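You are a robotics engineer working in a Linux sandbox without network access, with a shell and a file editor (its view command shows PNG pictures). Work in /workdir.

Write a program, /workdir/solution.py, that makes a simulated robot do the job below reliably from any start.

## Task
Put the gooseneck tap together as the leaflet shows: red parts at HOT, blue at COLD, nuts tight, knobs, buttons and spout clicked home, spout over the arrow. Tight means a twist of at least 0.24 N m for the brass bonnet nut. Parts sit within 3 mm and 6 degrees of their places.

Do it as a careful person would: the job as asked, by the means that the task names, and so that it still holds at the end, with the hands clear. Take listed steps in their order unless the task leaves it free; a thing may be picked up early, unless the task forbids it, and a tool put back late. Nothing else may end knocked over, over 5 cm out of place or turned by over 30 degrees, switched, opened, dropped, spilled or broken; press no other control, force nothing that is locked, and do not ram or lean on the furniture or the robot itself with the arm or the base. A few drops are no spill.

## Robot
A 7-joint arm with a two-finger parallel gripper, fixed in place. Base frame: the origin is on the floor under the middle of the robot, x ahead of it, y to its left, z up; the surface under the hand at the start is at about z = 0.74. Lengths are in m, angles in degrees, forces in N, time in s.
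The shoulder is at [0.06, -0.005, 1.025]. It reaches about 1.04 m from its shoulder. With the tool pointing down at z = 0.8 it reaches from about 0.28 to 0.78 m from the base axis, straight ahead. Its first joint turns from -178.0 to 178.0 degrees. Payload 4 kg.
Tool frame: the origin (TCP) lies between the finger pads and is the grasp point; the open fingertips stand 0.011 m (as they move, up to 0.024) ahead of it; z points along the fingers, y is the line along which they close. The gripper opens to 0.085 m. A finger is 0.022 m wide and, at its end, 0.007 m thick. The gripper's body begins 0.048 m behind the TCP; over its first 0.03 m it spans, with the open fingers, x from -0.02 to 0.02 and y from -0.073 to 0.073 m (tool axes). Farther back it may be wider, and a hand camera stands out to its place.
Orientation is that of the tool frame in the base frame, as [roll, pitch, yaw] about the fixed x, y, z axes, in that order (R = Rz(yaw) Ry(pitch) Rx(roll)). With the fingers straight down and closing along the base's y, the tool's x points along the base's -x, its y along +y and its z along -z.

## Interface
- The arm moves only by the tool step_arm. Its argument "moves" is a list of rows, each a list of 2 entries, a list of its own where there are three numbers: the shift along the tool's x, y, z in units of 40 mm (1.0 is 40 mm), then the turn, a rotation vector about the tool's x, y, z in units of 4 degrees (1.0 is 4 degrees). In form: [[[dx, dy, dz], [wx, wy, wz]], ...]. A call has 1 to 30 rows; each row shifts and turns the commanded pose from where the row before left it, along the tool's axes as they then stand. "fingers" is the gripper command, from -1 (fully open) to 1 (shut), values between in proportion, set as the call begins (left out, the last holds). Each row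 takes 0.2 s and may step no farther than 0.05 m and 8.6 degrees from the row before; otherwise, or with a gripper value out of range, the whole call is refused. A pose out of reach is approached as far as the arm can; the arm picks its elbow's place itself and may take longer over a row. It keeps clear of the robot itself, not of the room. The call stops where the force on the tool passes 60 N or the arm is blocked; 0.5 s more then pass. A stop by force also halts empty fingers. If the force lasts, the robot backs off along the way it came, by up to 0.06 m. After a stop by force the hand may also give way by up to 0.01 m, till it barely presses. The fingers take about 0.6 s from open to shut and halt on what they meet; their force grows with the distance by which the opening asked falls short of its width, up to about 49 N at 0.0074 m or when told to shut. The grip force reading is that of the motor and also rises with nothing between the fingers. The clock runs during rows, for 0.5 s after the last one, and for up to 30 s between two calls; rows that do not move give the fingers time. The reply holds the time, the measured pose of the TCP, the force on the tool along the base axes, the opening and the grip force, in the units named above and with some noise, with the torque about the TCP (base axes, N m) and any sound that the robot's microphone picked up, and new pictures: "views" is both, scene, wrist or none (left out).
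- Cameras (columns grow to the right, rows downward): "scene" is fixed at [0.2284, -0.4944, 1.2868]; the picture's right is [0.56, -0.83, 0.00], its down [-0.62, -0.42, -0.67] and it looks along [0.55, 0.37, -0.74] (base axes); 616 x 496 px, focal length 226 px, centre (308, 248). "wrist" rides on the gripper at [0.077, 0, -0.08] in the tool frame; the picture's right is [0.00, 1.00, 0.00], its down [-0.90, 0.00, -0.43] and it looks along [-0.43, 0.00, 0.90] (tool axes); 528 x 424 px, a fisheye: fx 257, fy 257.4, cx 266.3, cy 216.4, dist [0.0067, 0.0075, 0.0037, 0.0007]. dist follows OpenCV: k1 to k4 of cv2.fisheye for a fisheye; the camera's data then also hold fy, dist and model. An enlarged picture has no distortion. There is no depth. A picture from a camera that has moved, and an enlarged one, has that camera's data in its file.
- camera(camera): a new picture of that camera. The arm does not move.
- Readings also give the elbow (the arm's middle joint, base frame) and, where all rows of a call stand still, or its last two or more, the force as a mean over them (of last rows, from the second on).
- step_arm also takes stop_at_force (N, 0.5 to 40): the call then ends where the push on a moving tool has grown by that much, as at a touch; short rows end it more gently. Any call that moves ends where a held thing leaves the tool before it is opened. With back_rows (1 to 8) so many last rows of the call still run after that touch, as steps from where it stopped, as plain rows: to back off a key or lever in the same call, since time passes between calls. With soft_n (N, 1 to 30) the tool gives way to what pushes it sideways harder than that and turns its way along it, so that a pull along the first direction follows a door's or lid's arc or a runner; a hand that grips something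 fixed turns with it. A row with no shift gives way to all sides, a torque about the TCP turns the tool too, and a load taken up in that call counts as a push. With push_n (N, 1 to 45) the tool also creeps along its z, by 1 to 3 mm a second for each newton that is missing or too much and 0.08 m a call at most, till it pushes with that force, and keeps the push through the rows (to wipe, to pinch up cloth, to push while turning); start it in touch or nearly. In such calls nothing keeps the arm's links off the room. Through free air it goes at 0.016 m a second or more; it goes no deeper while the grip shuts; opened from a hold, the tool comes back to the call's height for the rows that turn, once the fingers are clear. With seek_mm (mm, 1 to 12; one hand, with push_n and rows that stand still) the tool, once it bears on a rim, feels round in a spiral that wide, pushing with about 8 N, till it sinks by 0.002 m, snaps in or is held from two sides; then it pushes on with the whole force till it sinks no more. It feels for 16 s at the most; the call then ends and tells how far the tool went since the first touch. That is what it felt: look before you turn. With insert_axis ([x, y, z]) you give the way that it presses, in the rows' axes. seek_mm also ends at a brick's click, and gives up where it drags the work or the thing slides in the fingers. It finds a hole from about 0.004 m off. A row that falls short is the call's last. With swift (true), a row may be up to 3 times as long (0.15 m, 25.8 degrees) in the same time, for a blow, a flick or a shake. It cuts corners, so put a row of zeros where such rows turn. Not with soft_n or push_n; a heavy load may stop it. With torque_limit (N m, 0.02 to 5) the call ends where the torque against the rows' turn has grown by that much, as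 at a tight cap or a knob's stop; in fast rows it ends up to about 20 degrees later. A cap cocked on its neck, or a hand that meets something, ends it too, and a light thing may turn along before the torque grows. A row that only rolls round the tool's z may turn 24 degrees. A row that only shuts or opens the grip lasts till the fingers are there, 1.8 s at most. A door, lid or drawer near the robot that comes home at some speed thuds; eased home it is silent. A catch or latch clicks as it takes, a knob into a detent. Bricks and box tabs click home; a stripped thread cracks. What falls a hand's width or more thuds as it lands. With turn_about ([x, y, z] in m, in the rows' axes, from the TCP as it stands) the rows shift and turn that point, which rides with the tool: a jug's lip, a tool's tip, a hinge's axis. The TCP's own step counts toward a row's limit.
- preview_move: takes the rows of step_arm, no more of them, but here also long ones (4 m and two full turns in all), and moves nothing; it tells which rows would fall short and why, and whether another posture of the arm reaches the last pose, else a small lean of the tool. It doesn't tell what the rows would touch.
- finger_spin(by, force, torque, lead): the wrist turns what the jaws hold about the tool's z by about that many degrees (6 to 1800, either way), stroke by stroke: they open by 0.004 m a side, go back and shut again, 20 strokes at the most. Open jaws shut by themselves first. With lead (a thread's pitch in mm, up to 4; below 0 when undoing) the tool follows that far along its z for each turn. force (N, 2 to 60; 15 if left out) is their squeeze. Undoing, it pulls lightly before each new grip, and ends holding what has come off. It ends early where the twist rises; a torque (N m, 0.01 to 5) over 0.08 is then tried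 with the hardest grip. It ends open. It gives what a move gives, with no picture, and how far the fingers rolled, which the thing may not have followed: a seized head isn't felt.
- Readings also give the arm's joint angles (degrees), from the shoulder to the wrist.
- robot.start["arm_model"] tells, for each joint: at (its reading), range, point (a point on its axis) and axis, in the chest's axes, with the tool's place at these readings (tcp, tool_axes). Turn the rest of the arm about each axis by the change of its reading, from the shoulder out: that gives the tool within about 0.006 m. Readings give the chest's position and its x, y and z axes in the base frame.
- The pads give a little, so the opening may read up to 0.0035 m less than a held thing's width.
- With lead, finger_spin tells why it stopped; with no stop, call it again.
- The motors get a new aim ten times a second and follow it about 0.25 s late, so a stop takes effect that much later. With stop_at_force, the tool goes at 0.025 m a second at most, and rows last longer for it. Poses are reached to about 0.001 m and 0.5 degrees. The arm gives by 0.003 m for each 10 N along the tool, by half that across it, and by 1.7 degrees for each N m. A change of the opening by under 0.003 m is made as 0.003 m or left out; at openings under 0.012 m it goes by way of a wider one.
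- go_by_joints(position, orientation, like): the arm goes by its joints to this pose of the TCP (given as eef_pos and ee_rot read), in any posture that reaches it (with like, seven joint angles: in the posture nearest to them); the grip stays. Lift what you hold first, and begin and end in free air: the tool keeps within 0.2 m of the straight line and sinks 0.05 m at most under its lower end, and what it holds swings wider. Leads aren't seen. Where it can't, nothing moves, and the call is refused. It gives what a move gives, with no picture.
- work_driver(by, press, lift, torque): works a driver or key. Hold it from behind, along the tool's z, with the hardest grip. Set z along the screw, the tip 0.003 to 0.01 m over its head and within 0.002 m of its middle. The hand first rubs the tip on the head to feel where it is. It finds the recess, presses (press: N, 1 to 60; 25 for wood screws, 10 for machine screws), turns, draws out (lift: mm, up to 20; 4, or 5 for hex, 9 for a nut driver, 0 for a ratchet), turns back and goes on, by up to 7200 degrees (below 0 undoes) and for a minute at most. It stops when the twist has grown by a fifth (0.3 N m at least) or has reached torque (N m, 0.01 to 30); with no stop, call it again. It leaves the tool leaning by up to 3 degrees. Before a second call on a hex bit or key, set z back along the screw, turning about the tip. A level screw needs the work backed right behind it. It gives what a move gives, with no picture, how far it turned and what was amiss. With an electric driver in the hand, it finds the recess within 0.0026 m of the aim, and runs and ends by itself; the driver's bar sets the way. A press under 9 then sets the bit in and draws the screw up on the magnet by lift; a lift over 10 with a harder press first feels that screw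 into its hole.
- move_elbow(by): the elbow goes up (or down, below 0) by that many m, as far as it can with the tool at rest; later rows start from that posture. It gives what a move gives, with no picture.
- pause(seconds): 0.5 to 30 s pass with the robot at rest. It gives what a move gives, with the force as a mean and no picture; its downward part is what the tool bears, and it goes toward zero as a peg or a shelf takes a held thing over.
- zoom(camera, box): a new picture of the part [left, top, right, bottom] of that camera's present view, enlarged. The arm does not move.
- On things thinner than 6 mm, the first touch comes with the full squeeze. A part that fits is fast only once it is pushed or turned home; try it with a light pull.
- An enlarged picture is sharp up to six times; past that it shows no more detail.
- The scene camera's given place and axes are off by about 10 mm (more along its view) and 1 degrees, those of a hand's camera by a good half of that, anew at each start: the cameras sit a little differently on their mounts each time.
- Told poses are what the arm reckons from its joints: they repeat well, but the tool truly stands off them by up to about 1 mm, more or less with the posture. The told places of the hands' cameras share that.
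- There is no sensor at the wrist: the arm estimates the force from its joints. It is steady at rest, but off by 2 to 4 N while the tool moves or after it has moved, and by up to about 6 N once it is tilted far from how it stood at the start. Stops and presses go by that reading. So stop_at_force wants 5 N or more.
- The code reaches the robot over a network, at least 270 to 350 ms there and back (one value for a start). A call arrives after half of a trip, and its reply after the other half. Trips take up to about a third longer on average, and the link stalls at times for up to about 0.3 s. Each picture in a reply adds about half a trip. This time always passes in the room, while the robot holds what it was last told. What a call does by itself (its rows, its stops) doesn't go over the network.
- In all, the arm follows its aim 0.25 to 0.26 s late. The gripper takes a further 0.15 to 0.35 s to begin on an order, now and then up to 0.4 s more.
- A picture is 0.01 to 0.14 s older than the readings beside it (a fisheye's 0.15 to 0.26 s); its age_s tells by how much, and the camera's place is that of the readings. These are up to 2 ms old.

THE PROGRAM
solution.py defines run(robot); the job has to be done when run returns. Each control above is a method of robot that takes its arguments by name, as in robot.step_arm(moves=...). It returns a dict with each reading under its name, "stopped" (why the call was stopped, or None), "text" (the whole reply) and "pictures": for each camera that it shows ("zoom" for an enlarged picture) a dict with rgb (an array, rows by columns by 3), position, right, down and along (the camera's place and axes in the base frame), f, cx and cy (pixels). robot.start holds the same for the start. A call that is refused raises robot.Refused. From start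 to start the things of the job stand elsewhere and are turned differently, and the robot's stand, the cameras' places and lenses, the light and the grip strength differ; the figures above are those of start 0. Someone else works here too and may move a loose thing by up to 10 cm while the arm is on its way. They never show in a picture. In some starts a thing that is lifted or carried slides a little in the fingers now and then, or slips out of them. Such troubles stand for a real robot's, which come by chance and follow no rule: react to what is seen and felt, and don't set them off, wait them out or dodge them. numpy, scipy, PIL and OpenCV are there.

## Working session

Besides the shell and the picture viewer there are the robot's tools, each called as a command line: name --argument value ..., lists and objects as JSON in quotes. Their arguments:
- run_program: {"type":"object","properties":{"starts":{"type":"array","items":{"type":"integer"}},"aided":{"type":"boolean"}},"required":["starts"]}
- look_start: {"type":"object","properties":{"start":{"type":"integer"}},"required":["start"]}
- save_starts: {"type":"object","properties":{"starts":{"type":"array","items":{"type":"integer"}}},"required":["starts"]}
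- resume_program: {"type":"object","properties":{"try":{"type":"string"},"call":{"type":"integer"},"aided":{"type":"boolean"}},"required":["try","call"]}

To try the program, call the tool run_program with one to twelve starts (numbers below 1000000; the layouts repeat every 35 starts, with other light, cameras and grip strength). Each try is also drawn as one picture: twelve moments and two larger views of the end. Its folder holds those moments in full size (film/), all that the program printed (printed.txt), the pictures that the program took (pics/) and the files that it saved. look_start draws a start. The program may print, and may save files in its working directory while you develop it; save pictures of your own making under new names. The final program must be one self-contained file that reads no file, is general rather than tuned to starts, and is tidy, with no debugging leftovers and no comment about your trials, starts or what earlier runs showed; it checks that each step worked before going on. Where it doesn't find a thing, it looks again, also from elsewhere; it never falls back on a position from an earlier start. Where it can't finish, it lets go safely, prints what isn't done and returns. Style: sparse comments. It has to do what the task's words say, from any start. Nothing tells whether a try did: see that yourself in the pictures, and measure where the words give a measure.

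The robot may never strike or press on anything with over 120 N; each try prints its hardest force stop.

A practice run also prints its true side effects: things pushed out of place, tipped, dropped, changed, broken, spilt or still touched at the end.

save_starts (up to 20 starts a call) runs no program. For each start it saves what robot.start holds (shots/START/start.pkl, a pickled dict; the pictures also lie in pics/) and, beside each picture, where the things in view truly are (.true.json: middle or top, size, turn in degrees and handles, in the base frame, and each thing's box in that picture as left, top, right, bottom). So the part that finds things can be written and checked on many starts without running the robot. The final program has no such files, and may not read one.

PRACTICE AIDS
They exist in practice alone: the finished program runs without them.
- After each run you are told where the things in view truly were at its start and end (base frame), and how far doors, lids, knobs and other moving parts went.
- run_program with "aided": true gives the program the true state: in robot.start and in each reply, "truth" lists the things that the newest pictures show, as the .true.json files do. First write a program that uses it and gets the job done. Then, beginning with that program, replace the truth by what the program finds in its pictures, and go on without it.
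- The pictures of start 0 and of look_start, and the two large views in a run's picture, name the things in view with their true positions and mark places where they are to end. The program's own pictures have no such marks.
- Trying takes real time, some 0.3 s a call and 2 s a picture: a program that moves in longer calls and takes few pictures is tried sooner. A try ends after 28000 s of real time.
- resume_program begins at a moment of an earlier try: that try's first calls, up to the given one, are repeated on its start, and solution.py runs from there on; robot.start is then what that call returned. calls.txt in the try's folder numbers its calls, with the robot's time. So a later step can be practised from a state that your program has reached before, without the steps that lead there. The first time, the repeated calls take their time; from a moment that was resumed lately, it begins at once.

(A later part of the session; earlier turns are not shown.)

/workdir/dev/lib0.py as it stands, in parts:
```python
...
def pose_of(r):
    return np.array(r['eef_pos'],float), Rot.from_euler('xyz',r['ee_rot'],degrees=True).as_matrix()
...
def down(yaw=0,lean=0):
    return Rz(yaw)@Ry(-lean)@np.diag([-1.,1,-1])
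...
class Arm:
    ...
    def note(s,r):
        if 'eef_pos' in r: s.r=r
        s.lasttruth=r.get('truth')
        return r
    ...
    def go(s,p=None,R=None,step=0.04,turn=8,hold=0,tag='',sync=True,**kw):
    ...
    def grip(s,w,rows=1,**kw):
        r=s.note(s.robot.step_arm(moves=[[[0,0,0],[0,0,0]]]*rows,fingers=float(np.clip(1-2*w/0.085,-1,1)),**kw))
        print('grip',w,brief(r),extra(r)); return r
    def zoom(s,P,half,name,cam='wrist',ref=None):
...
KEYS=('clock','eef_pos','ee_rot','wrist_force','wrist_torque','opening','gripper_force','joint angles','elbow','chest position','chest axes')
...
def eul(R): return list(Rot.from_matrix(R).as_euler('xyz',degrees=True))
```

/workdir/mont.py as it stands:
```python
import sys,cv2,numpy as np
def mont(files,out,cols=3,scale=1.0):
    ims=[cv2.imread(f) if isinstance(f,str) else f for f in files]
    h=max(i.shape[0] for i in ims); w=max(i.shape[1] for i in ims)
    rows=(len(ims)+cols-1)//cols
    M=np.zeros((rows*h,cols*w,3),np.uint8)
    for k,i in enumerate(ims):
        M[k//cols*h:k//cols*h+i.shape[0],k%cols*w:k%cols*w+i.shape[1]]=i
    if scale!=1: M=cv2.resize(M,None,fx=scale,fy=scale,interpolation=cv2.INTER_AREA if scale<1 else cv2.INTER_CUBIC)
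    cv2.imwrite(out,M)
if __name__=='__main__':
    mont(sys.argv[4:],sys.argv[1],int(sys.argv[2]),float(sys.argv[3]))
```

run_program --starts '[0]' --aided true

```text
start 0: the program ran to its end; ended at 93 s after 61 calls; force stops 0; side effects: none; picture: runs/005_start0/film.png
truly, at the start (base frame, m): red cartridge middle [0.474, 0.106, 0.766], turned 160.0 degrees; blue cartridge middle [0.816, 0.075, 0.766], turned -67.0 degrees; chrome spout collar middle [0.739, -0.243, 0.756], turned 83.0 degrees; brass bonnet nut middle [0.57, 0.182, 0.748], turned -159.0 degrees; brass bonnet nut middle [0.611, 0.084, 0.748], turned 141.0 degrees; white tap knob middle [0.59, -0.483, 0.755], turned -81.0 degrees; white tap knob middle [0.433, -0.608, 0.755], turned 152.0 degrees; red index button middle [0.546, 0.055, 0.747], turned 90.0 degrees; blue index button middle [0.51, -0.015, 0.747], turned -134.0 degrees; gooseneck spout middle [0.667, -0.55, 0.835], turned -90.0 degrees
truly, at the end (base frame, m): red cartridge middle [0.474, 0.106, 0.766], turned 160.0 degrees; blue cartridge middle [0.816, 0.075, 0.766], turned -67.0 degrees; chrome spout collar middle [0.739, -0.243, 0.756], turned 83.0 degrees; brass bonnet nut middle [0.57, 0.182, 0.748], turned -159.0 degrees; brass bonnet nut middle [0.611, 0.084, 0.748], turned 141.0 degrees; white tap knob middle [0.59, -0.483, 0.755], turned -81.0 degrees; white tap knob middle [0.433, -0.608, 0.755], turned 152.0 degrees; red index button middle [0.546, 0.055, 0.747], turned 90.0 degrees; blue index button middle [0.51, -0.015, 0.747], turned -134.0 degrees; gooseneck spout middle [0.667, -0.55, 0.835], turned -90.0 degrees; leaflet middle [0.961, -0.226, 0.873], turned -85.0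 degrees
 -89.8] wrist_force=[-0.8, 0.0, 1.3] wrist_torque=[0.04, 0.0, -0.01] opening=0.0851 gripper_force=0.0 stopped=None mean force: [-0.44, -0.85, 0.97] ## joints allow a turn about the tool's z of: [130.0, -250.0]
 go [ 0.6  -0.38  0.97] -> clock=78.4 eef_pos=[0.6005, -0.3799, 0.9704] ee_rot=[179.9, -25.2, -90.1] wrist_force=[0.6, -1.8, -0.2] wrist_torque=[0.09, 0.22, -0.14] opening=0.0851 gripper_force=0.1 stopped=None mean force: [0.58, -0.99, 0.22] ## joints allow a turn about the tool's z of: [140.0, -260.0]
 go [ 0.6  -0.38  0.95] -> clock=81.0 eef_pos=[0.5997, -0.3799, 0.9502] ee_rot=[179.6, -49.8, -89.8] wrist_force=[-0.7, -2.1, 0.6] wrist_torque=[0.17, 0.21, -0.15] opening=0.0851 gripper_force=0.0 stopped=None mean force: [0.07, -1.01, 0.99] ## joints allow a turn about the tool's z of: [140.0, -290.0]
 go [ 0.55 -0.3   1.  ] -> clock=85.0 eef_pos=[0.5498, -0.3007, 0.9991] ee_rot=[-179.8, -0.4, 0.2] wrist_force=[1.1, -0.4, 1.4] wrist_torque=[0.02, 0.13, 0.08] opening=0.0851 gripper_force=0.1 stopped=None joints allow a turn about the tool's z of: [220.0, -170.0]
grip 0.02 clock=86.8 eef_pos=[0.5495, -0.3002, 0.9993] ee_rot=[-179.8, -0.4, 0.1] wrist_force=[-0.9, -0.9, 0.6] wrist_torque=[0.13, -0.1, 0.05] opening=0.02 gripper_force=0.1 stopped=None mean force: [-0.61, -0.26, 0.7] ## joints allow a turn about the tool's z of: [220.0, -170.0]
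grip 0.04 clock=88.3 eef_pos=[0.5495, -0.3002, 0.9993] ee_rot=[-179.8, -0.4, 0.1] wrist_force=[-0.9, -0.9, 0.8] wrist_torque=[0.13, -0.11, 0.07] opening=0.04 gripper_force=0.0 stopped=None mean force: [-0.97, -0.7, 0.74] ## joints allow a turn about the tool's z of: [220.0, -170.0]
grip 0.03 clock=89.7 eef_pos=[0.5495, -0.3002, 0.9993] ee_rot=[-179.8, -0.4, 0.1] wrist_force=[-0.9, -0.5, 0.8] wrist_torque=[0.08, -0.1, 0.07] opening=0.03 gripper_force=0.2 stopped=None mean force: [-0.95, -0.68, 0.76] ## joints allow a turn about the tool's z of: [220.0, -170.0]
grip 0.025 clock=91.1 eef_pos=[0.5495, -0.3002, 0.9993] ee_rot=[-179.8, -0.4, 0.1] wrist_force=[-0.9, -0.5, 0.8] wrist_torque=[0.09, -0.1, 0.06] opening=0.0248 gripper_force=0.2 stopped=None mean force: [-0.93, -0.68, 0.74] ## joints allow a turn about the tool's z of: [220.0, -170.0]
grip 0.0 clock=92.5 eef_pos=[0.5495, -0.3002, 0.9993] ee_rot=[-179.8, -0.4, 0.1] wrist_force=[-1.0, -0.7, 0.9] wrist_torque=[0.12, -0.11, 0.07] opening=0.0 gripper_force=39.6 stopped=None mean force: [-0.92, -0.66, 0.77] ## joints allow a turn about the tool's z of: [220.0, -170.0]
```

```bash
cd /workdir/runs/005_start0; cut -c1-100 printed.txt | head -32; python3 ../../mont.py ../../tmp/a.png 4 0.75 c0_?.png d0.png c1_?.png d1.png c2_?.png d2.png c3_0.png c3_1.png sp2.png sp3.png
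```

```text
 go [ 0.61 -0.25  0.9 ] -> clock=12.2 eef_pos=[0.6109, -0.2509, 0.9] ee_rot=[180.0, 0.1, 0.3] wrist_
zero rows
clock=13.4 eef_pos=[0.6103, -0.2503, 0.9] ee_rot=[179.9, -0.1, 0.3] wrist_force=[0.7, 0.1, 0.7] wris
clock=14.6 eef_pos=[0.6103, -0.2503, 0.9] ee_rot=[179.9, -0.1, 0.3] wrist_force=[0.7, -0.1, 0.7] wri
clock=15.8 eef_pos=[0.6103, -0.2503, 0.9] ee_rot=[179.9, -0.1, 0.3] wrist_force=[0.6, 0.1, 0.6] wris
small x steps .3mm
clock=16.8 eef_pos=[0.6102, -0.2503, 0.9] ee_rot=[179.9, -0.1, 0.3] wrist_force=[0.8, 0.1, 0.7] wris
clock=17.8 eef_pos=[0.6103, -0.2503, 0.9] ee_rot=[179.9, -0.1, 0.3] wrist_force=[0.5, 0.1, 0.8] wris
clock=18.8 eef_pos=[0.6116, -0.2507, 0.9001] ee_rot=[179.9, -0.1, 0.3] wrist_force=[0.8, -0.3, 1.9] 
clock=19.8 eef_pos=[0.6116, -0.2507, 0.9001] ee_rot=[179.9, -0.1, 0.3] wrist_force=[1.0, -0.2, 2.2] 
clock=20.8 eef_pos=[0.6116, -0.2507, 0.9001] ee_rot=[179.9, -0.1, 0.3] wrist_force=[0.8, -0.3, 2.1] 
clock=21.8 eef_pos=[0.6116, -0.2507, 0.9001] ee_rot=[179.9, -0.1, 0.3] wrist_force=[0.9, 0.0, 2.1] w
small y steps .3mm
clock=22.8 eef_pos=[0.6116, -0.2507, 0.9001] ee_rot=[179.9, -0.1, 0.3] wrist_force=[1.0, -0.1, 2.1] 
clock=23.9 eef_pos=[0.6122, -0.2516, 0.9] ee_rot=[179.9, -0.1, 0.3] wrist_force=[1.2, -0.7, 1.7] wri
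clock=24.8 eef_pos=[0.6122, -0.2515, 0.8998] ee_rot=[179.9, -0.1, 0.3] wrist_force=[1.3, -0.8, 1.7] 
clock=25.9 eef_pos=[0.6122, -0.2515, 0.8999] ee_rot=[179.9, -0.1, 0.3] wrist_force=[1.2, -1.2, 1.7] 
clock=26.8 eef_pos=[0.6122, -0.2515, 0.8999] ee_rot=[179.9, -0.1, 0.3] wrist_force=[1.4, -1.0, 2.1] 
clock=27.8 eef_pos=[0.6117, -0.253, 0.9005] ee_rot=[179.9, -0.1, 0.3] wrist_force=[0.8, -1.1, 1.3] w
small back
clock=28.8 eef_pos=[0.6113, -0.2518, 0.8998] ee_rot=[179.9, -0.1, 0.3] wrist_force=[0.5, -0.8, 1.1] 
clock=29.8 eef_pos=[0.6114, -0.2518, 0.9] ee_rot=[179.9, -0.1, 0.3] wrist_force=[0.6, -0.9, 1.2] wri
clock=30.8 eef_pos=[0.6113, -0.2518, 0.9] ee_rot=[179.9, -0.1, 0.3] wrist_force=[0.3, -0.9, 1.4] wri
clock=31.9 eef_pos=[0.6108, -0.2512, 0.9] ee_rot=[179.9, -0.1, 0.3] wrist_force=[1.6, -0.8, 1.1] wri
small rot
clock=32.9 eef_pos=[0.6108, -0.2512, 0.9] ee_rot=[179.9, -0.1, 0.3] wrist_force=[1.5, -0.8, 1.3] wri
clock=33.9 eef_pos=[0.6108, -0.2512, 0.9] ee_rot=[179.9, -0.1, 0.3] wrist_force=[1.5, -0.8, 1.3] wri
clock=34.9 eef_pos=[0.6106, -0.2511, 0.9] ee_rot=[179.8, -0.8, 0.3] wrist_force=[0.3, -1.7, 1.6] wri
clock=35.9 eef_pos=[0.6106, -0.2512, 0.9] ee_rot=[179.7, -0.8, 0.3] wrist_force=[0.2, -2.0, 1.6] wri
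 go [ 0.61 -0.25  0.9 ] -> clock=37.2 eef_pos=[0.6102, -0.2503, 0.9] ee_rot=[179.9, -0.1, -0.2] wris
 go [ 0.61 -0.25  0.9 ] -> clock=42.2 eef_pos=[0.6104, -0.2502, 0.8999] ee_rot=[-179.9, -0.1, 90.2] 
 go [ 0.61 -0.25  0.9 ] -> clock=47.4 eef_pos=[0.6101, -0.2498, 0.8998] ee_rot=[-179.9, 0.0, 179.1] 
```

View /workdir/tmp/a.png

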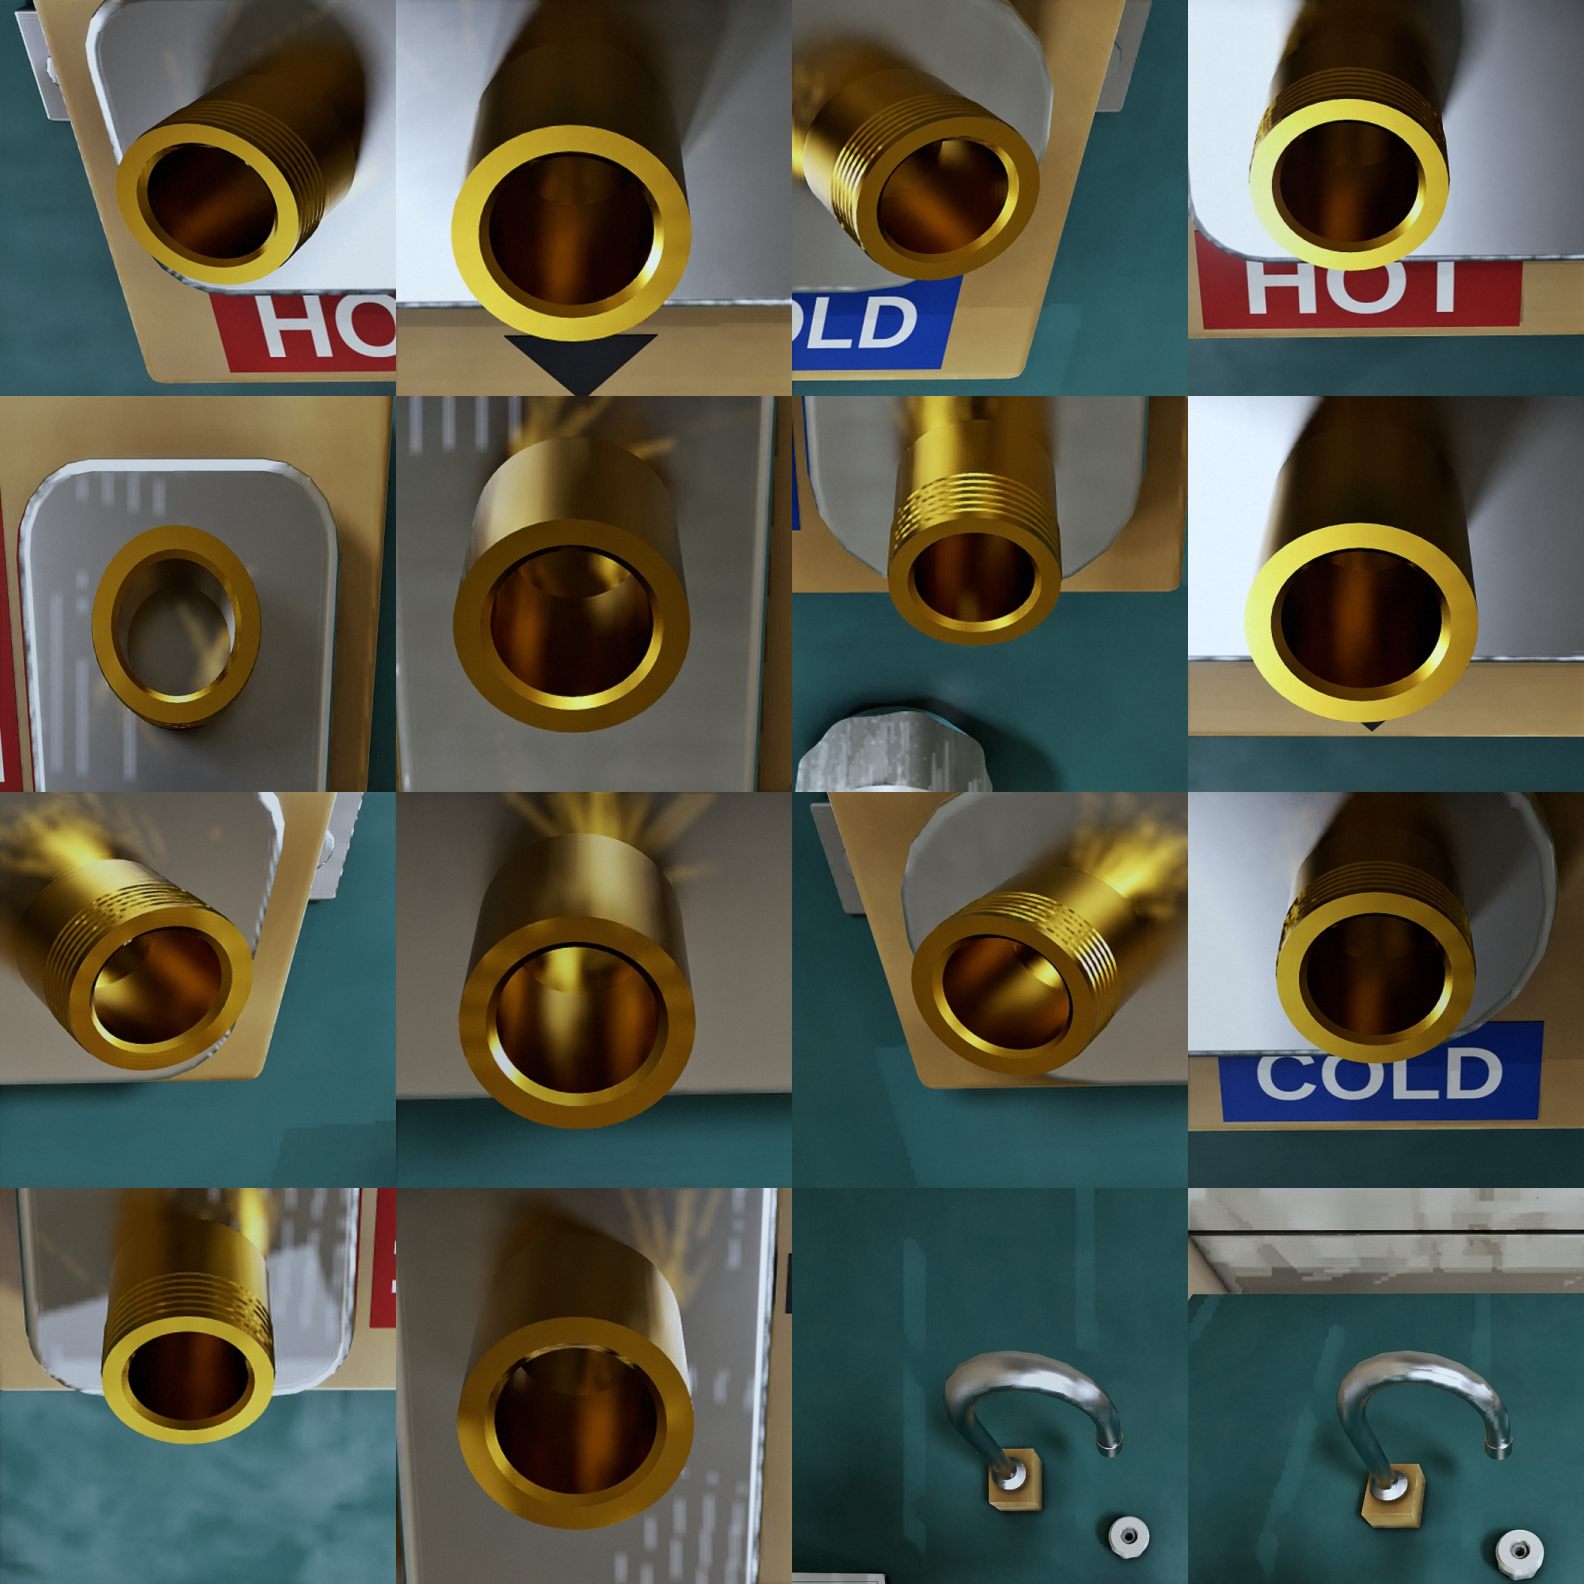

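```bash
cd /workdir; cat > dev/vis.py <<'E'
import numpy as np, cv2
from scipy.optimize import least_squares
from scipy.spatial.transform import Rotation as Rot
UP=np.array([0.,0,1])
def rotvec(v): return Rot.from_rotvec(v).as_matrix()
class View:
    def __init__(s,pic,mount=np.zeros(6)):
        s.rgb=pic['rgb']; s.f=pic['f']; s.fy=pic.get('fy',pic['f']); s.cx=pic['cx']; s.cy=pic['cy']
        s.dist=pic.get('dist') if pic.get('model')=='fisheye' else None
        s.p0=np.array(pic['position'],float)
        u,_,vt=np.linalg.svd(np.column_stack([pic['right'],pic['down'],pic['along']])); s.R0=u@vt
        s.remount(mount)
    def remount(s,m):
        s.p=s.p0+s.R0@m[:3]; s.R=s.R0@rotvec(m[3:6])
    def pixel(s,P):
        v=(np.asarray(P)-s.p)@s.R
        if s.dist is None:
            k=1/np.maximum(v[...,2],1e-6)
        else:
            r=np.hypot(v[...,0],v[...,1])+1e-12; t=np.arctan2(r,v[...,2])
            k=t*(1+sum(d*t**(2*i+2) for i,d in enumerate(s.dist)))/r
        return np.stack([s.cx+s.f*k*v[...,0],s.cy+s.fy*k*v[...,1]],-1)
    def ray(s,uv):
        uv=np.asarray(uv,float)
        x,y=(uv[...,0]-s.cx)/s.f,(uv[...,1]-s.cy)/s.fy
        z=np.ones_like(x)
        if s.dist is not None:
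            r=np.hypot(x,y)+1e-12; t=r
            for _ in range(8): t=r/(1+sum(d*t**(2*i+2) for i,d in enumerate(s.dist)))
            x,y,z=x/r*np.sin(t),y/r*np.sin(t),np.cos(t)
        return np.stack([x,y,z],-1)@s.R.T
    def on_plane(s,uv,C,n=UP):
        d=s.ray(uv); return s.p+d*(((C-s.p)@n)/(d@n))[...,None]
    def sample(s,P,img=None):
        uv=s.pixel(P).astype(np.float32)
        img=s.rgb.astype(np.float32) if img is None else img
        h,w=img.shape[:2]
        ok=(uv[...,0]>1)&(uv[...,0]<w-2)&(uv[...,1]>1)&(uv[...,1]<h-2)
        return cv2.remap(img,uv[...,0],uv[...,1],cv2.INTER_LINEAR,borderMode=cv2.BORDER_REPLICATE),ok
def plane_axes(n):
    a=np.cross([0,1,0] if abs(n[1])<0.9 else [1,0,0],n); a/=np.linalg.norm(a); return a,np.cross(n,a)
def ring_search(v,C,radii,span,n=UP,res=0.0004):
    a,b=plane_axes(n); k=int(max(radii)/res)+3; m=int(span/res)
    g=np.arange(-k-m,k+m+1)*res
    px=np.linalg.norm(C-v.p)/v.f
    img=cv2.GaussianBlur(np.sqrt(v.rgb.astype(np.float32)+4),(0,0),max(0.5,0.5*res/px))
    I,ok=v.sample(C+g[None,:,None]*a+g[:,None,None]*b,img)
    gx,gy=cv2.Sobel(I,cv2.CV_32F,1,0)/8,cv2.Sobel(I,cv2.CV_32F,0,1)/8
    c,s,e=(gx*gx-gy*gy).sum(-1),(2*gx*gy).sum(-1),(gx*gx+gy*gy).sum(-1)
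    w=ok/(e+0.3**2+1e-9)
    y,x=np.mgrid[-k:k+1,-k:k+1]; r=np.hypot(x,y)+1e-9
    T=sum(np.exp(-0.5*(r-q/res)**2/0.7**2)/q for q in radii); T/=T.sum()
    S=cv2.matchTemplate((c*w).astype(np.float32),(T*(x*x-y*y)/r**2).astype(np.float32),cv2.TM_CCORR)+cv2.matchTemplate((s*w).astype(np.float32),(T*2*x*y/r**2).astype(np.float32),cv2.TM_CCORR)
    j,i=np.unravel_index(S.argmax(),S.shape)
    return C+(i-m)*res*a+(j-m)*res*b,float(S.max())
def ring_edges(v,C,r,width,n=UP,count=90):
    a,b=plane_axes(n); t=np.arange(count)*2*np.pi/count
    d=np.cos(t)[:,None]*a+np.sin(t)[:,None]*b
    step=0.5*np.linalg.norm(C-v.p)/v.f; m=int(width/step)+2
    s=np.arange(-m-2,m+3)*step
    I,ok=v.sample(C+(r+s)[None,:,None]*d[:,None,:],cv2.GaussianBlur(v.rgb.astype(np.float32),(0,0),0.8))
    G=np.linalg.norm(I[:,4:]-I[:,:-4],axis=-1); s=s[2:-2]
    i=np.argmax(np.sqrt(G)*np.exp(-0.5*(s/width)**2),1); row=np.arange(count)
    good=ok.all(1)&(i>0)&(i<len(s)-1); i=np.clip(i,1,len(s)-2)
    g0,g1,g2=G[row,i-1],G[row,i],G[row,i+1]
    off=np.clip(0.5*(g0-g2)/np.minimum(g0-2*g1+g2,-1e-6),-1,1)
    good&=g1>7
    return v.pixel(C+(r+s[i]+off*step)[:,None]*d)[good]
E
cat > dev/m1.py <<'E'
import sys,pickle; sys.path.insert(0,'dev')
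from vis import *
np.set_printoptions(precision=5,suppress=True,linewidth=200)
D='runs/005_start0/'
names=[(f'c{k}_{i}',i) for k in range(4) for i in range(3)]+[(f'd{i}',i) for i in range(3)]
V=[];offs=[]
for n,i in names:
    d=pickle.load(open(D+n+'.pkl','rb')); V.append((View(d['pic']),i)); p,R=d['pose']
    offs.append(np.r_[R.T@(V[-1][0].p0-p),R.T@V[-1][0].R0[:,2]])
print(np.mean(offs,0),np.std(offs,0))
C=np.array([[0.61,-0.15,0.812],[0.61,-0.25,0.824],[0.61,-0.35,0.812]])
R=np.array([[0.0135,0.0103],[0.015,0.0115],[0.0135,0.0103]])
E=[]
for v,i in V:
    best=max((ring_search(v,C[i],R[i]*k,0.012)+(k,) for k in np.arange(0.88,1.12,0.02)),key=lambda t:t[1])
    c,sc,k=best; print(i,c,round(sc,2),round(k,2))
    E.append([ring_edges(v,c,r*k,0.0006) for r in R[i]])
def res(x):
    out=[]
    for (v,i),e in zip(V,E):
        v.remount(x[:6]); c=x[6+3*i:9+3*i]
        if len(x)>21: v.f=v.fy=v.f0*(1+x[21])
        for j in range(2):
            out.append(np.linalg.norm(v.on_plane(e[j],c)-c,axis=1)-x[15+2*i+j])
    return np.concatenate(out)*1e3
for v,i in V: v.f0=v.f
x=np.r_[np.zeros(6),C.ravel(),R.ravel()]
for it in range(3):
    s=least_squares(res,x,loss='soft_l1',f_scale=0.1,x_scale=1e-3); x=s.x
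    print(x[:6],x[6:15].reshape(3,3),x[15:],np.median(abs(s.fun)))
    res(x)
    E=[[ring_edges(v,x[6+3*i:9+3*i],x[15+2*i+j],0.0005) for j in range(2)] for v,i in V]
s=least_squares(res,np.r_[x,0],loss='soft_l1',f_scale=0.1,x_scale=1e-3); print(s.x,np.median(abs(s.fun)))
res(np.r_[x,0])
for (v,i),e in zip(V,E):
    c=x[6+3*i:9+3*i]
    f=lambda q:np.concatenate([np.linalg.norm(v.on_plane(e[j],q)-q,axis=1)-x[15+2*i+j] for j in range(2)])*1e3
    s=least_squares(f,c,loss='soft_l1',f_scale=0.05,x_scale=1e-3); print(i,((s.x-c)*1e3).round(2),np.median(abs(s.fun)).round(3))
np.save('dev/mount0.npy',x[:6])
E
python3 dev/m1.py
```

```text
[ 0.07685 -0.00004 -0.08123 -0.43059 -0.00014  0.90255] [0.00061 0.00054 0.00018 0.00098 0.00104 0.00047]
0 [ 0.6056 -0.1456  0.812 ] 0.89 1.0
1 [ 0.6072 -0.2468  0.824 ] 0.9 0.98
2 [ 0.6064 -0.3472  0.812 ] 0.79 1.0
0 [ 0.6052 -0.1516  0.812 ] 0.83 1.0
1 [ 0.606  -0.2512  0.824 ] 0.83 0.98
2 [ 0.6064 -0.354   0.812 ] 0.76 1.0
0 [ 0.6112 -0.1516  0.812 ] 0.84 1.0
1 [ 0.6104 -0.2524  0.824 ] 0.86 0.98
2 [ 0.612  -0.3532  0.812 ] 0.76 1.0
0 [ 0.6116 -0.1448  0.812 ] 0.91 1.0
1 [ 0.612  -0.2476  0.824 ] 0.76 0.98
2 [ 0.6124 -0.3472  0.812 ] 0.79 1.0
0 [ 0.6068 -0.1452  0.812 ] 0.86 1.0
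1 [ 0.6088 -0.2464  0.824 ] 0.88 0.98
2 [ 0.6068 -0.348   0.812 ] 0.85 1.0
[ 0.00361  0.00294 -0.00931  0.01142 -0.00305  0.00242] [[ 0.60869 -0.14795  0.81959]
 [ 0.60888 -0.24947  0.82959]
 [ 0.60896 -0.35099  0.81941]] [0.01353 0.01046 0.01499 0.01154 0.01354 0.01045] 0.06868596446434061
[ 0.00363  0.00255 -0.00847  0.01141 -0.00317  0.0024 ] [[ 0.60869 -0.14796  0.81867]
 [ 0.60888 -0.24947  0.82867]
 [ 0.60896 -0.351    0.81847]] [0.01352 0.01046 0.01499 0.01155 0.01352 0.01046] 0.06228710872638755
[ 0.00364  0.00252 -0.0084   0.01141 -0.0032   0.0024 ] [[ 0.60869 -0.14796  0.8186 ]
 [ 0.60888 -0.24947  0.82859]
 [ 0.60896 -0.35101  0.8184 ]] [0.01352 0.01046 0.01499 0.01155 0.01352 0.01046] 0.06174832640682207
[ 0.00364  0.00291 -0.00864  0.01198 -0.00324  0.00238  0.60869 -0.14796  0.81929  0.60888 -0.24947  0.82928  0.60896 -0.351    0.81909  0.01352  0.01045  0.01499  0.01155  0.01352  0.01046 -0.00223] 0.060497216800376764
0 [ 0.21 -0.17  0.76] 0.018
1 [ 0.11 -0.04  0.32] 0.012
2 [-0.02 -0.1   0.  ] 0.021
0 [-0.05 -0.04  0.22] 0.024
1 [-0.02 -0.23 -0.1 ] 0.017
2 [-0.06 -0.59 -0.55] 0.025
0 [ 0.3   0.35 -0.59] 0.024
1 [ 0.09  0.02 -0.31] 0.016
2 [ 0.22 -0.19 -0.45] 0.024
0 [ 0.05  0.31 -0.38] 0.014
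1 [-0.04  0.13 -0.07] 0.013
2 [-0.02  0.09  0.55] 0.034
0 [ 0.16 -0.06  0.17] 0.016
1 [ 0.28  0.11 -0.2 ] 0.013
2 [0.13 0.02 0.11] 0.016
```

```bash
cd /workdir; cat > dev/m2.py <<'E'
import sys,pickle; sys.path.insert(0,'dev')
from vis import *
np.set_printoptions(precision=5,suppress=True,linewidth=200)
o=[]
for s in range(20):
    d=pickle.load(open(f'shots/{s}/start.pkl','rb')); v=View(d['pictures']['wrist']); R=Rot.from_euler('xyz',d['ee_rot'],degrees=True).as_matrix()
    o.append(np.r_[R.T@(v.p0-d['eef_pos']),R.T@v.R0[:,2]])
print(np.mean(o,0),np.std(o,0))
m=np.load('dev/mount0.npy')
D='runs/003_start0/'
parts=[('cart','abc',[0.474,0.106,0.762],[0.012]),('cart','abc',[0.474,0.106,0.792],[0.0032]),('nut','abc',[0.57,0.182,0.757],[0.0168,0.0052]),('knob','abc',[0.59,-0.483,0.771],[0.0203,0.0102]),('button','ac',[0.546,0.055,0.755],[0.0102]),('collar','ac',[0.739,-0.243,0.772],[0.019,0.0155])]
m0=m.copy(); m0[:3]-=0.0046*np.array([0,0.43,-0.9])
data=[]
for k,(n,vs,C,R) in enumerate(parts):
    for q in vs:
        v=View(pickle.load(open(D+f'{n}_{q}.pkl','rb'))['pic'],m0)
        c,sc,kk=max((ring_search(v,np.array(C),np.array(R)*k,0.004)+(k,) for k in np.arange(0.92,1.08,0.01)),key=lambda t:t[1])
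        print(n,q,c,round(sc,2),round(kk,2))
        data.append((k,v,[ring_edges(v,c,r*kk,0.0004) for r in R]))
def res(x):
    out=[(x[[0,3,4,5]]-m0[[0,3,4,5]])*3e4,[(0.9*(x[1]-m0[1])+0.43*(x[2]-m0[2]))*3e4]]
    for k,v,E in data:
        v.remount(x[:6]); c=x[6+5*k:9+5*k]
        for j,e in enumerate(E): out.append((np.linalg.norm(v.on_plane(e,c)-c,axis=1)-x[9+5*k+j])*1e3)
    return np.concatenate(out)
x=np.r_[m0,np.concatenate([C+(R+[0])[:2] for n,vs,C,R in parts])]
s=least_squares(res,x,loss='soft_l1',f_scale=0.1,x_scale=1e-3);print(m0,s.x[:6]);print(s.x[6:].reshape(-1,5),np.median(abs(s.fun)))
np.save('dev/mount0b.npy',s.x[:6])
E
python3 dev/m2.py
```

```text
[ 0.07695  0.00004 -0.08093 -0.43046 -0.00083  0.90261] [0.00047 0.00044 0.00022 0.00103 0.00119 0.00049]
cart a [0.4744 0.1064 0.762 ] 0.73 1.02
cart b [0.4736 0.1064 0.762 ] 0.96 1.02
cart c [0.4752 0.1076 0.762 ] 0.74 1.02
cart a [0.4748 0.1064 0.792 ] 0.7 0.97
cart b [0.4736 0.1064 0.792 ] 0.71 0.97
cart c [0.4752 0.1072 0.792 ] 0.77 0.94
nut a [0.57  0.182 0.757] 0.96 0.99
nut b [0.5696 0.182  0.757 ] 0.95 1.0
nut c [0.5708 0.1828 0.757 ] 0.93 1.0
knob a [ 0.5904 -0.483   0.771 ] 0.67 1.0
knob b [ 0.59  -0.483  0.771] 0.69 1.0
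knob c [ 0.5896 -0.4834  0.771 ] 0.74 1.0
button a [0.5468 0.0554 0.755 ] 0.71 1.0
button c [0.5456 0.0554 0.755 ] 0.75 0.99
collar a [ 0.7386 -0.2426  0.772 ] 0.96 1.01
collar c [ 0.7374 -0.243   0.772 ] 0.94 1.0
[ 0.00364  0.00054 -0.00426  0.01141 -0.0032   0.0024 ] [ 0.00364  0.00056 -0.00429  0.0114  -0.0032   0.0024 ]
[[ 0.47357  0.10646  0.76362  0.01208 -0.00041]
 [ 0.47376  0.10654  0.793    0.00323 -0.00004]
 [ 0.56953  0.18206  0.75791  0.01663  0.00526]
 [ 0.58997 -0.48312  0.77093  0.02024  0.01013]
 [ 0.54737  0.05551  0.75375  0.01024 -0.00048]
 [ 0.73865 -0.24316  0.77132  0.01921  0.0156 ]] 0.15184468381937433
```

```bash
cd /workdir; cat > dev/m3.py <<'E'
import sys,pickle,glob; sys.path.insert(0,'dev')
from vis import *
np.set_printoptions(precision=2,suppress=True,linewidth=200)
t=np.radians(25.5); M=np.column_stack([[0,1,0],[-np.cos(t),0,-np.sin(t)],[-np.sin(t),0,np.cos(t)]])
def f(n,pic,p,R):
    v=View(pic); e=v.p0-(p+R@[0.077,0,-0.081]); r=Rot.from_matrix(v.R0@(R@M).T).as_rotvec(degrees=True)
    print(n,'base',e*1e3,'tool',R.T@e*1e3,'rot',r, p)
for n in sorted(glob.glob('runs/005_start0/*.pkl')):
    d=pickle.load(open(n,'rb')); f(n[-10:],d['pic'],*d['pose'])
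for s in range(12):
    d=pickle.load(open(f'shots/{s}/start.pkl','rb'));R=Rot.from_euler('xyz',d['ee_rot'],degrees=True).as_matrix()
    f(s,d['pictures']['wrist'],np.array(d['eef_pos']),R)
E
python3 dev/m3.py
```

```text
0/c0_0.pkl base [-0.76  0.03  0.27] tool [-0.76 -0.02 -0.27] rot [ 0.05  0.05 -0.02] [ 0.61 -0.25  0.9 ]
0/c0_1.pkl base [-0.76  0.03  0.27] tool [-0.76 -0.02 -0.27] rot [ 0.05  0.05 -0.02] [ 0.61 -0.25  0.9 ]
0/c0_2.pkl base [-0.76  0.03  0.37] tool [-0.76 -0.02 -0.37] rot [ 0.04  0.05 -0.02] [ 0.61 -0.25  0.9 ]
0/c1_0.pkl base [-0.87 -0.06  0.17] tool [-0.06 -0.87 -0.16] rot [ 0.04  0.03 -0.08] [ 0.61 -0.25  0.9 ]
0/c1_1.pkl base [-0.87 -0.06  0.17] tool [-0.06 -0.87 -0.16] rot [ 0.04  0.03 -0.08] [ 0.61 -0.25  0.9 ]
0/c1_2.pkl base [-0.87 -0.06  0.27] tool [-0.06 -0.87 -0.26] rot [ 0.04  0.02 -0.08] [ 0.61 -0.25  0.9 ]
0/c2_0.pkl base [-0.81 -0.05  0.3 ] tool [ 0.81 -0.06 -0.3 ] rot [ 0.1   0.1  -0.02] [ 0.61 -0.25  0.9 ]
0/c2_1.pkl base [-0.81 -0.05  0.4 ] tool [ 0.81 -0.06 -0.4 ] rot [ 0.09  0.09 -0.03] [ 0.61 -0.25  0.9 ]
0/c2_2.pkl base [-0.81  0.05  0.4 ] tool [ 0.81  0.04 -0.4 ] rot [ 0.1   0.09 -0.02] [ 0.61 -0.25  0.9 ]
0/c3_0.pkl base [-0.8 -0.1  0.2] tool [ 0.1  0.8 -0.2] rot [ 0.06  0.04 -0.  ] [ 0.61 -0.25  0.9 ]
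0/c3_1.pkl base [-0.8 -0.1  0.1] tool [ 0.1  0.8 -0.1] rot [0.07 0.05 0.  ] [ 0.61 -0.25  0.9 ]
0/c3_2.pkl base [-0.8 -0.1  0.1] tool [ 0.1  0.8 -0.1] rot [0.07 0.05 0.01] [ 0.61 -0.25  0.9 ]
rt0/d0.pkl base [-0.9  -0.28  0.4 ] tool [-0.9   0.29 -0.4 ] rot [ 0.12  0.07 -0.02] [ 0.61 -0.15  0.86]
rt0/d1.pkl base [-0.76  0.3  -0.33] tool [-0.76 -0.3   0.33] rot [ 0.03  0.02 -0.02] [ 0.61 -0.25  0.86]
rt0/d2.pkl base [-0.84  0.2   0.34] tool [-0.84 -0.2  -0.34] rot [0.02 0.03 0.05] [ 0.61 -0.35  0.86]
t0/sp2.pkl base [-0.98 -0.52  0.22] tool [0.56 0.98 0.02] rot [ 0.04 -0.    0.05] [ 0.6  -0.38  0.97]
t0/sp3.pkl base [-0.62 -0.77  0.21] tool [0.65 0.62 0.46] rot [0.07 0.07 0.02] [ 0.6  -0.38  0.95]
0 base [-0.74  0.1   0.27] tool [ 0.74  0.1  -0.26] rot [0.06 0.06 0.05] [ 0.45 -0.09  1.1 ]
1 base [ 0.4   0.23 -0.5 ] tool [-0.4   0.23  0.5 ] rot [-0.01 -0.06 -0.  ] [0.44 0.13 1.05]
2 base [-0.64  0.31  0.07] tool [ 0.64  0.31 -0.06] rot [-0.05 -0.13  0.01] [0.38 0.26 1.12]
3 base [ 0.44 -0.06 -0.27] tool [-0.44 -0.06  0.27] rot [-0.14  0.01 -0.05] [ 0.46 -0.05  1.12]
4 base [ 0.54  0.3  -0.17] tool [-0.54  0.3   0.17] rot [ 0.03 -0.06 -0.01] [ 0.51 -0.19  1.03]
5 base [ 0.2 -0.7  0. ] tool [-0.2 -0.7 -0. ] rot [-0.17  0.03 -0.13] [ 0.43 -0.17  1.1 ]
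6 base [-0.7  0.   0.3] tool [ 0.7  0.  -0.3] rot [ 0.01  0.09 -0.13] [ 0.43 -0.12  1.11]
7 base [-0.1  -0.47 -0.1 ] tool [ 0.1  -0.47  0.1 ] rot [0.02 0.08 0.01] [0.54 0.03 1.02]
8 base [-0.04  0.58 -0.33] tool [0.04 0.58 0.34] rot [-0.06 -0.01  0.02] [ 0.29 -0.36  1.05]
9 base [-0.54 -0.33 -0.33] tool [ 0.54 -0.34  0.34] rot [-0.    0.01 -0.05] [ 0.5  -0.2   1.04]
10 base [ 0.24 -0.3  -0.07] tool [-0.24 -0.3   0.07] rot [-0.09 -0.01 -0.03] [ 0.46 -0.3   1.06]
11 base [0.6  0.63 0.3 ] tool [-0.6   0.63 -0.3 ] rot [ 0.01 -0.13 -0.16] [ 0.46 -0.11  1.06]
```

```bash
cd /workdir; sed -e 's/V.append((View(d\[.pic.\]),i)); p,R=d\[.pose.\]/V.append((View(d["pic"]),i)); p,R=d["pose"]; t=np.radians(25.5); M=np.column_stack([[0,1,0],[-np.cos(t),0,-np.sin(t)],[-np.sin(t),0,np.cos(t)]]); V[-1][0].p0=p+R@[0.077,0,-0.081]; V[-1][0].R0=R@M; V[-1][0].remount(np.zeros(6))/' -e '/np.save/d' dev/m1.py > dev/m1b.py; python3 dev/m1b.py | tail -20
```

```text
 [ 0.60993 -0.35122  0.8091 ]] [0.01354 0.01046 0.01499 0.01155 0.01353 0.01046] 0.062094118404390844
[ 0.00348 -0.00159 -0.00025  0.01063 -0.00249  0.00371] [[ 0.60975 -0.14796  0.80904]
 [ 0.60984 -0.24962  0.81931]
 [ 0.60993 -0.35122  0.80908]] [0.01354 0.01046 0.01499 0.01155 0.01352 0.01046] 0.062112520043332634
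[ 0.00348 -0.00153  0.00072  0.0116  -0.00249  0.00377  0.60976 -0.14796  0.80881  0.60984 -0.24962  0.81906  0.60993 -0.35122  0.80884  0.01354  0.01046  0.01499  0.01155  0.01352  0.01046 -0.00431] 0.060352056473851265
0 [ 0.08 -0.22  0.48] 0.017
1 [ 0.09 -0.06  0.1 ] 0.011
2 [-0.06 -0.05  0.05] 0.018
0 [-0.14  0.02  0.26] 0.025
1 [ 0.02 -0.07 -0.03] 0.013
2 [ 0.03 -0.27 -0.28] 0.022
0 [ 0.35  0.16 -0.41] 0.029
1 [ 0.11 -0.03 -0.37] 0.012
2 [ 0.17 -0.25 -0.35] 0.021
0 [-0.01  0.37 -0.4 ] 0.014
1 [-0.03  0.18 -0.15] 0.012
2 [-0.14  0.13  0.56] 0.034
0 [ 0.16 -0.02  0.04] 0.014
1 [0.17 0.02 0.22] 0.012
2 [ 0.12  0.06 -0.04] 0.014
```

```bash
cd /workdir; cat > dev/lib1.py <<'E'
MOUNT=np.array([0.00364,0.00056,-0.00429,0.0114,-0.0032,0.0024])
Z=[[0,0,0],[0,0,0]]
SEAT=np.array([[0.6096,-0.148,0.814],[0.6097,-0.2496,0.824],[0.6098,-0.3511,0.814]])
def tip(w): return 0.011+np.sqrt(0.05715**2-(w/2-0.0054)**2)-0.0435
_go=Arm.go
def go2(s,*a,**k):
    k.setdefault('sync',False); return _go(s,*a,**k)
Arm.go=go2
def meas(a,C,R,name,span=0.004):
    C=np.array(C,float)
    pic=a.zoom(C,max(R)+span+0.006,name); p,Rt=pose_of(a.r)
    v=View(pic); v.p0=p+Rt@[0.077,0,-0.081]; v.remount(MOUNT)
    c,sc=ring_search(v,C,R,span)
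    E=[ring_edges(v,c,r,0.0006) for r in R]
    f=lambda q:np.concatenate([np.linalg.norm(v.on_plane(e,q)-q,axis=1)-r for e,r in zip(E,R)])*1e3
    s=least_squares(f,c,loss='soft_l1',f_scale=0.05,x_scale=1e-3)
    print('meas',name,c,round(sc,2),s.x,np.median(abs(s.fun)).round(3)); return s.x
def brief(r):
    return ' '.join(f"{k}={r.get(n)}" for k,n in (('t','clock'),('p','eef_pos'),('r','ee_rot'),('F','wrist_force'),('T','wrist_torque'),('w','opening'),('g','gripper_force'),('st','stopped'))).replace(', ',',')
def extra(r):
    return ' ## '.join(l for l in r['text'].split('\n') if l.split(':')[0] not in KEYS and not l.startswith('joints allow'))
def tr(a,*names):
    r=a.robot.camera(camera='scene')
    for t in r.get('truth') or []:
        if any(n in t['name'] for n in names): print('   TRUE',t['name'],t['centre'],'yaw',t['yaw'],'tilt',t['tilt'],t['foot_top_z'])
E
cat > dev/e4.py <<'E'
def run(robot):
    a=Arm(robot)
    r=a.note(robot.go_by_joints(position=[0.5,0.0,1.0],orientation=eul(down(180)),like=[0,20,0,80,0,80,0]))
    a.p,a.R=np.array([0.5,0,1.0]),down(180)
    a.go([0.474,0.106,0.85],hold=2,fingers=0)
    C=meas(a,[0.474,0.106,0.763],[0.012],'c')
    a.go([C[0],C[1],0.766+tip(0.0086)],hold=2)
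    a.grip(0)
    a.zoom(C,0.03,'h0')
    a.go(a.p+[0,0,0.1],hold=2)
    a.zoom(a.p-[0,0,0.02],0.03,'h1')
    S=SEAT[0]
    a.go([S[0],S[1],a.p[2]],hold=2)
    a.go([S[0],S[1],S[2]+0.0506+0.004],hold=2)
    a.zoom(a.p-[0,0,0.03],0.04,'h2'); tr(a,'red cart')
    a.go([S[0],S[1],S[2]+0.0506-0.03],step=0.002,stop_at_force=8,hold=2)
    a.zoom(a.p-[0,0,0.03],0.04,'h3'); tr(a,'red cart')
    a.go(a.p-[0,0,0.005],step=0.001,stop_at_force=10,hold=2)
    tr(a,'red cart')
    a.grip(0.045)
    a.go(a.p+[0,0,0.05],hold=2)
    a.zoom(S,0.03,'h4'); tr(a,'red cart')
    a.go(a.p+[0,0,0.02])
    a.go([0.611,0.084,0.9],fingers=-0.5)
    a.go([0.611,0.084,0.83],hold=2)
    C=meas(a,[0.611,0.084,0.757],[0.0166,0.0052],'n')
    a.go([C[0],C[1],0.743+tip(0.036)],hold=2)
    a.grip(0)
    a.go(a.p+[0,0,0.13],hold=2)
    a.zoom(a.p-[0,0,0.01],0.03,'h5')
    a.go([S[0],S[1],a.p[2]],hold=2)
    a.go([S[0],S[1],0.85+0.026],hold=2)
    a.zoom(a.p-[0,0,0.03],0.04,'h6'); tr(a,'nut')
    a.go([S[0],S[1],0.8+0.026],step=0.002,stop_at_force=8,hold=2)
    a.zoom(a.p-[0,0,0.02],0.04,'h7'); tr(a,'nut')
    r=a.note(robot.finger_spin(by=360,force=15,torque=0.3,lead=1.5)); print(brief(r),extra(r)); tr(a,'nut')
    a.zoom(a.p-[0,0,0.02],0.04,'h8')
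E
cat dev/lib0.py dev/vis.py dev/lib1.py dev/e4.py > solution.py
```

```text
(no output)
```

run_program --starts '[0]' --aided true

```text
start 0: the program ran to its end; ended at 82 s after 39 calls; force stops 0; side effects: none; picture: runs/006_start0/film.png
truly, at the start (base frame, m): red cartridge middle [0.474, 0.106, 0.766], turned 160.0 degrees; blue cartridge middle [0.816, 0.075, 0.766], turned -67.0 degrees; chrome spout collar middle [0.739, -0.243, 0.756], turned 83.0 degrees; brass bonnet nut middle [0.57, 0.182, 0.748], turned -159.0 degrees; brass bonnet nut middle [0.611, 0.084, 0.748], turned 141.0 degrees; white tap knob middle [0.59, -0.483, 0.755], turned -81.0 degrees; white tap knob middle [0.433, -0.608, 0.755], turned 152.0 degrees; red index button middle [0.546, 0.055, 0.747], turned 90.0 degrees; blue index button middle [0.51, -0.015, 0.747], turned -134.0 degrees; gooseneck spout middle [0.667, -0.55, 0.835], turned -90.0 degrees
truly, at the end (base frame, m): red cartridge middle [0.61, -0.148, 0.818], turned 160.0 degrees; chrome spout collar middle [0.739, -0.243, 0.756], turned 83.0 degrees; brass bonnet nut middle [0.57, 0.182, 0.748], turned -159.0 degrees; brass bonnet nut middle [0.61, -0.148, 0.815], turned 140.0 degrees; white tap knob middle [0.59, -0.483, 0.755], turned -81.0 degrees; white tap knob middle [0.433, -0.608, 0.755], turned 152.0 degrees; red index button middle [0.546, 0.055, 0.747], turned 90.0 degrees; blue index button middle [0.51, -0.015, 0.747], turned -134.0 degrees; gooseneck spout middle [0.667, -0.55, 0.835], turned -90.0 degrees; leaflet middle [0.961, -0.226, 0.873], turned -85.0 degrees
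aw 160.0 tilt 0 [0.792, 0.844]
 go [ 0.6094 -0.1477  0.9078] -> t=36.4 p=[0.6093,-0.1477,0.9081] r=[-179.9,-0.1,-0.1] F=[0.4,-0.4,0.7] T=[-0.07,0.14,0.17] w=0.0451 g=0.0 st=None 
 go [0.611 0.084 0.9  ] -> t=38.4 p=[0.6118,0.0837,0.8992] r=[179.8,-0.1,-0.1] F=[0.4,-0.6,1.2] T=[-0.11,-0.04,0.03] w=0.0644 g=0.1 st=None 
 go [0.611 0.084 0.83 ] -> t=40.0 p=[0.6114,0.084,0.8293] r=[180.0,0.0,0.0] F=[0.3,-0.8,0.9] T=[0.21,0.16,-0.01] w=0.0644 g=0.1 st=None mean force: [0.41, -0.54, 0.63]
meas n [0.6098 0.0844 0.757 ] 0.97 [0.6101 0.0842 0.758 ] 0.047
 go [0.6101 0.0842 0.7662] -> t=42.1 p=[0.6105,0.0839,0.7652] r=[-179.9,0.0,0.0] F=[0.1,0.1,0.6] T=[0.06,0.12,-0.01] w=0.0644 g=0.0 st=None mean force: [-0.47, 0.08, 0.51]
grip 0 t=44.2 p=[0.6106,0.0839,0.7654] r=[180.0,-0.1,0.0] F=[0.2,0.0,0.4] T=[0.07,0.11,-0.02] w=0.0355 g=48.4 st=None mean force: [0.15, 0.02, 0.63]
 go [0.6101 0.0842 0.8962] -> t=46.2 p=[0.6106,0.084,0.8959] r=[180.0,-0.1,0.0] F=[1.3,0.0,-0.8] T=[-0.05,0.3,0.19] w=0.0355 g=48.5 st=None mean force: [0.65, 0.06, -0.24]
 go [ 0.6096 -0.148   0.8962] -> t=49.1 p=[0.61,-0.1483,0.8961] r=[-179.9,0.0,-0.1] F=[-0.9,-0.6,-0.8] T=[0.12,0.08,0.08] w=0.0355 g=48.2 st=None mean force: [-0.74, -0.93, -0.42]
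 go [ 0.6096 -0.148   0.876 ] -> t=50.5 p=[0.6097,-0.1482,0.8762] r=[-179.9,-0.1,0.0] F=[0.9,-1.1,0.6] T=[0.04,0.21,0.07] w=0.0355 g=48.3 st=None mean force: [0.71, -0.82, 0.01]
   TRUE brass bonnet nut [0.57, 0.182, 0.748] yaw -159.0 tilt 0 [0.74, 0.757]
   TRUE brass bonnet nut [0.61, -0.148, 0.859] yaw 140.0 tilt 0 [0.851, 0.868]
 go [ 0.6096 -0.148   0.826 ] -> t=57.2 p=[0.6099,-0.1481,0.8335] r=[-179.9,0.0,0.0] F=[-0.9,0.1,0.4] T=[0.03,-0.1,0.12] w=0.0352 g=48.5 st=stopped in row 25: the force on the tool changed by as much as was asked; the commanded pose now lies on the row's line,as far along as the tool got stopped in row 25: the force on the tool changed by as much as was asked; the commanded pose now lies on the row's line, as far along as the tool got
   TRUE brass bonnet nut [0.57, 0.182, 0.748] yaw -159.0 tilt 0 [0.74, 0.757]
   TRUE brass bonnet nut [0.61, -0.148, 0.816] yaw 140.0 tilt 0 [0.808, 0.825]
t=81.3 p=[0.6094,-0.148,0.8323] r=[-179.7,0.1,-179.7] F=[0.0,-0.9,0.3] T=[-0.05,0.16,-0.06] w=0.0536 g=0.0 st=None mean force: [-0.12, -0.98, 0.33] ## fingers rolled: 360.0 ## strokes: 3
   TRUE brass bonnet nut [0.57, 0.182, 0.748] yaw -159.0 tilt 0 [0.74, 0.757]
   TRUE brass bonnet nut [0.61, -0.148, 0.815] yaw 140.0 tilt 0 [0.806, 0.823]
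```

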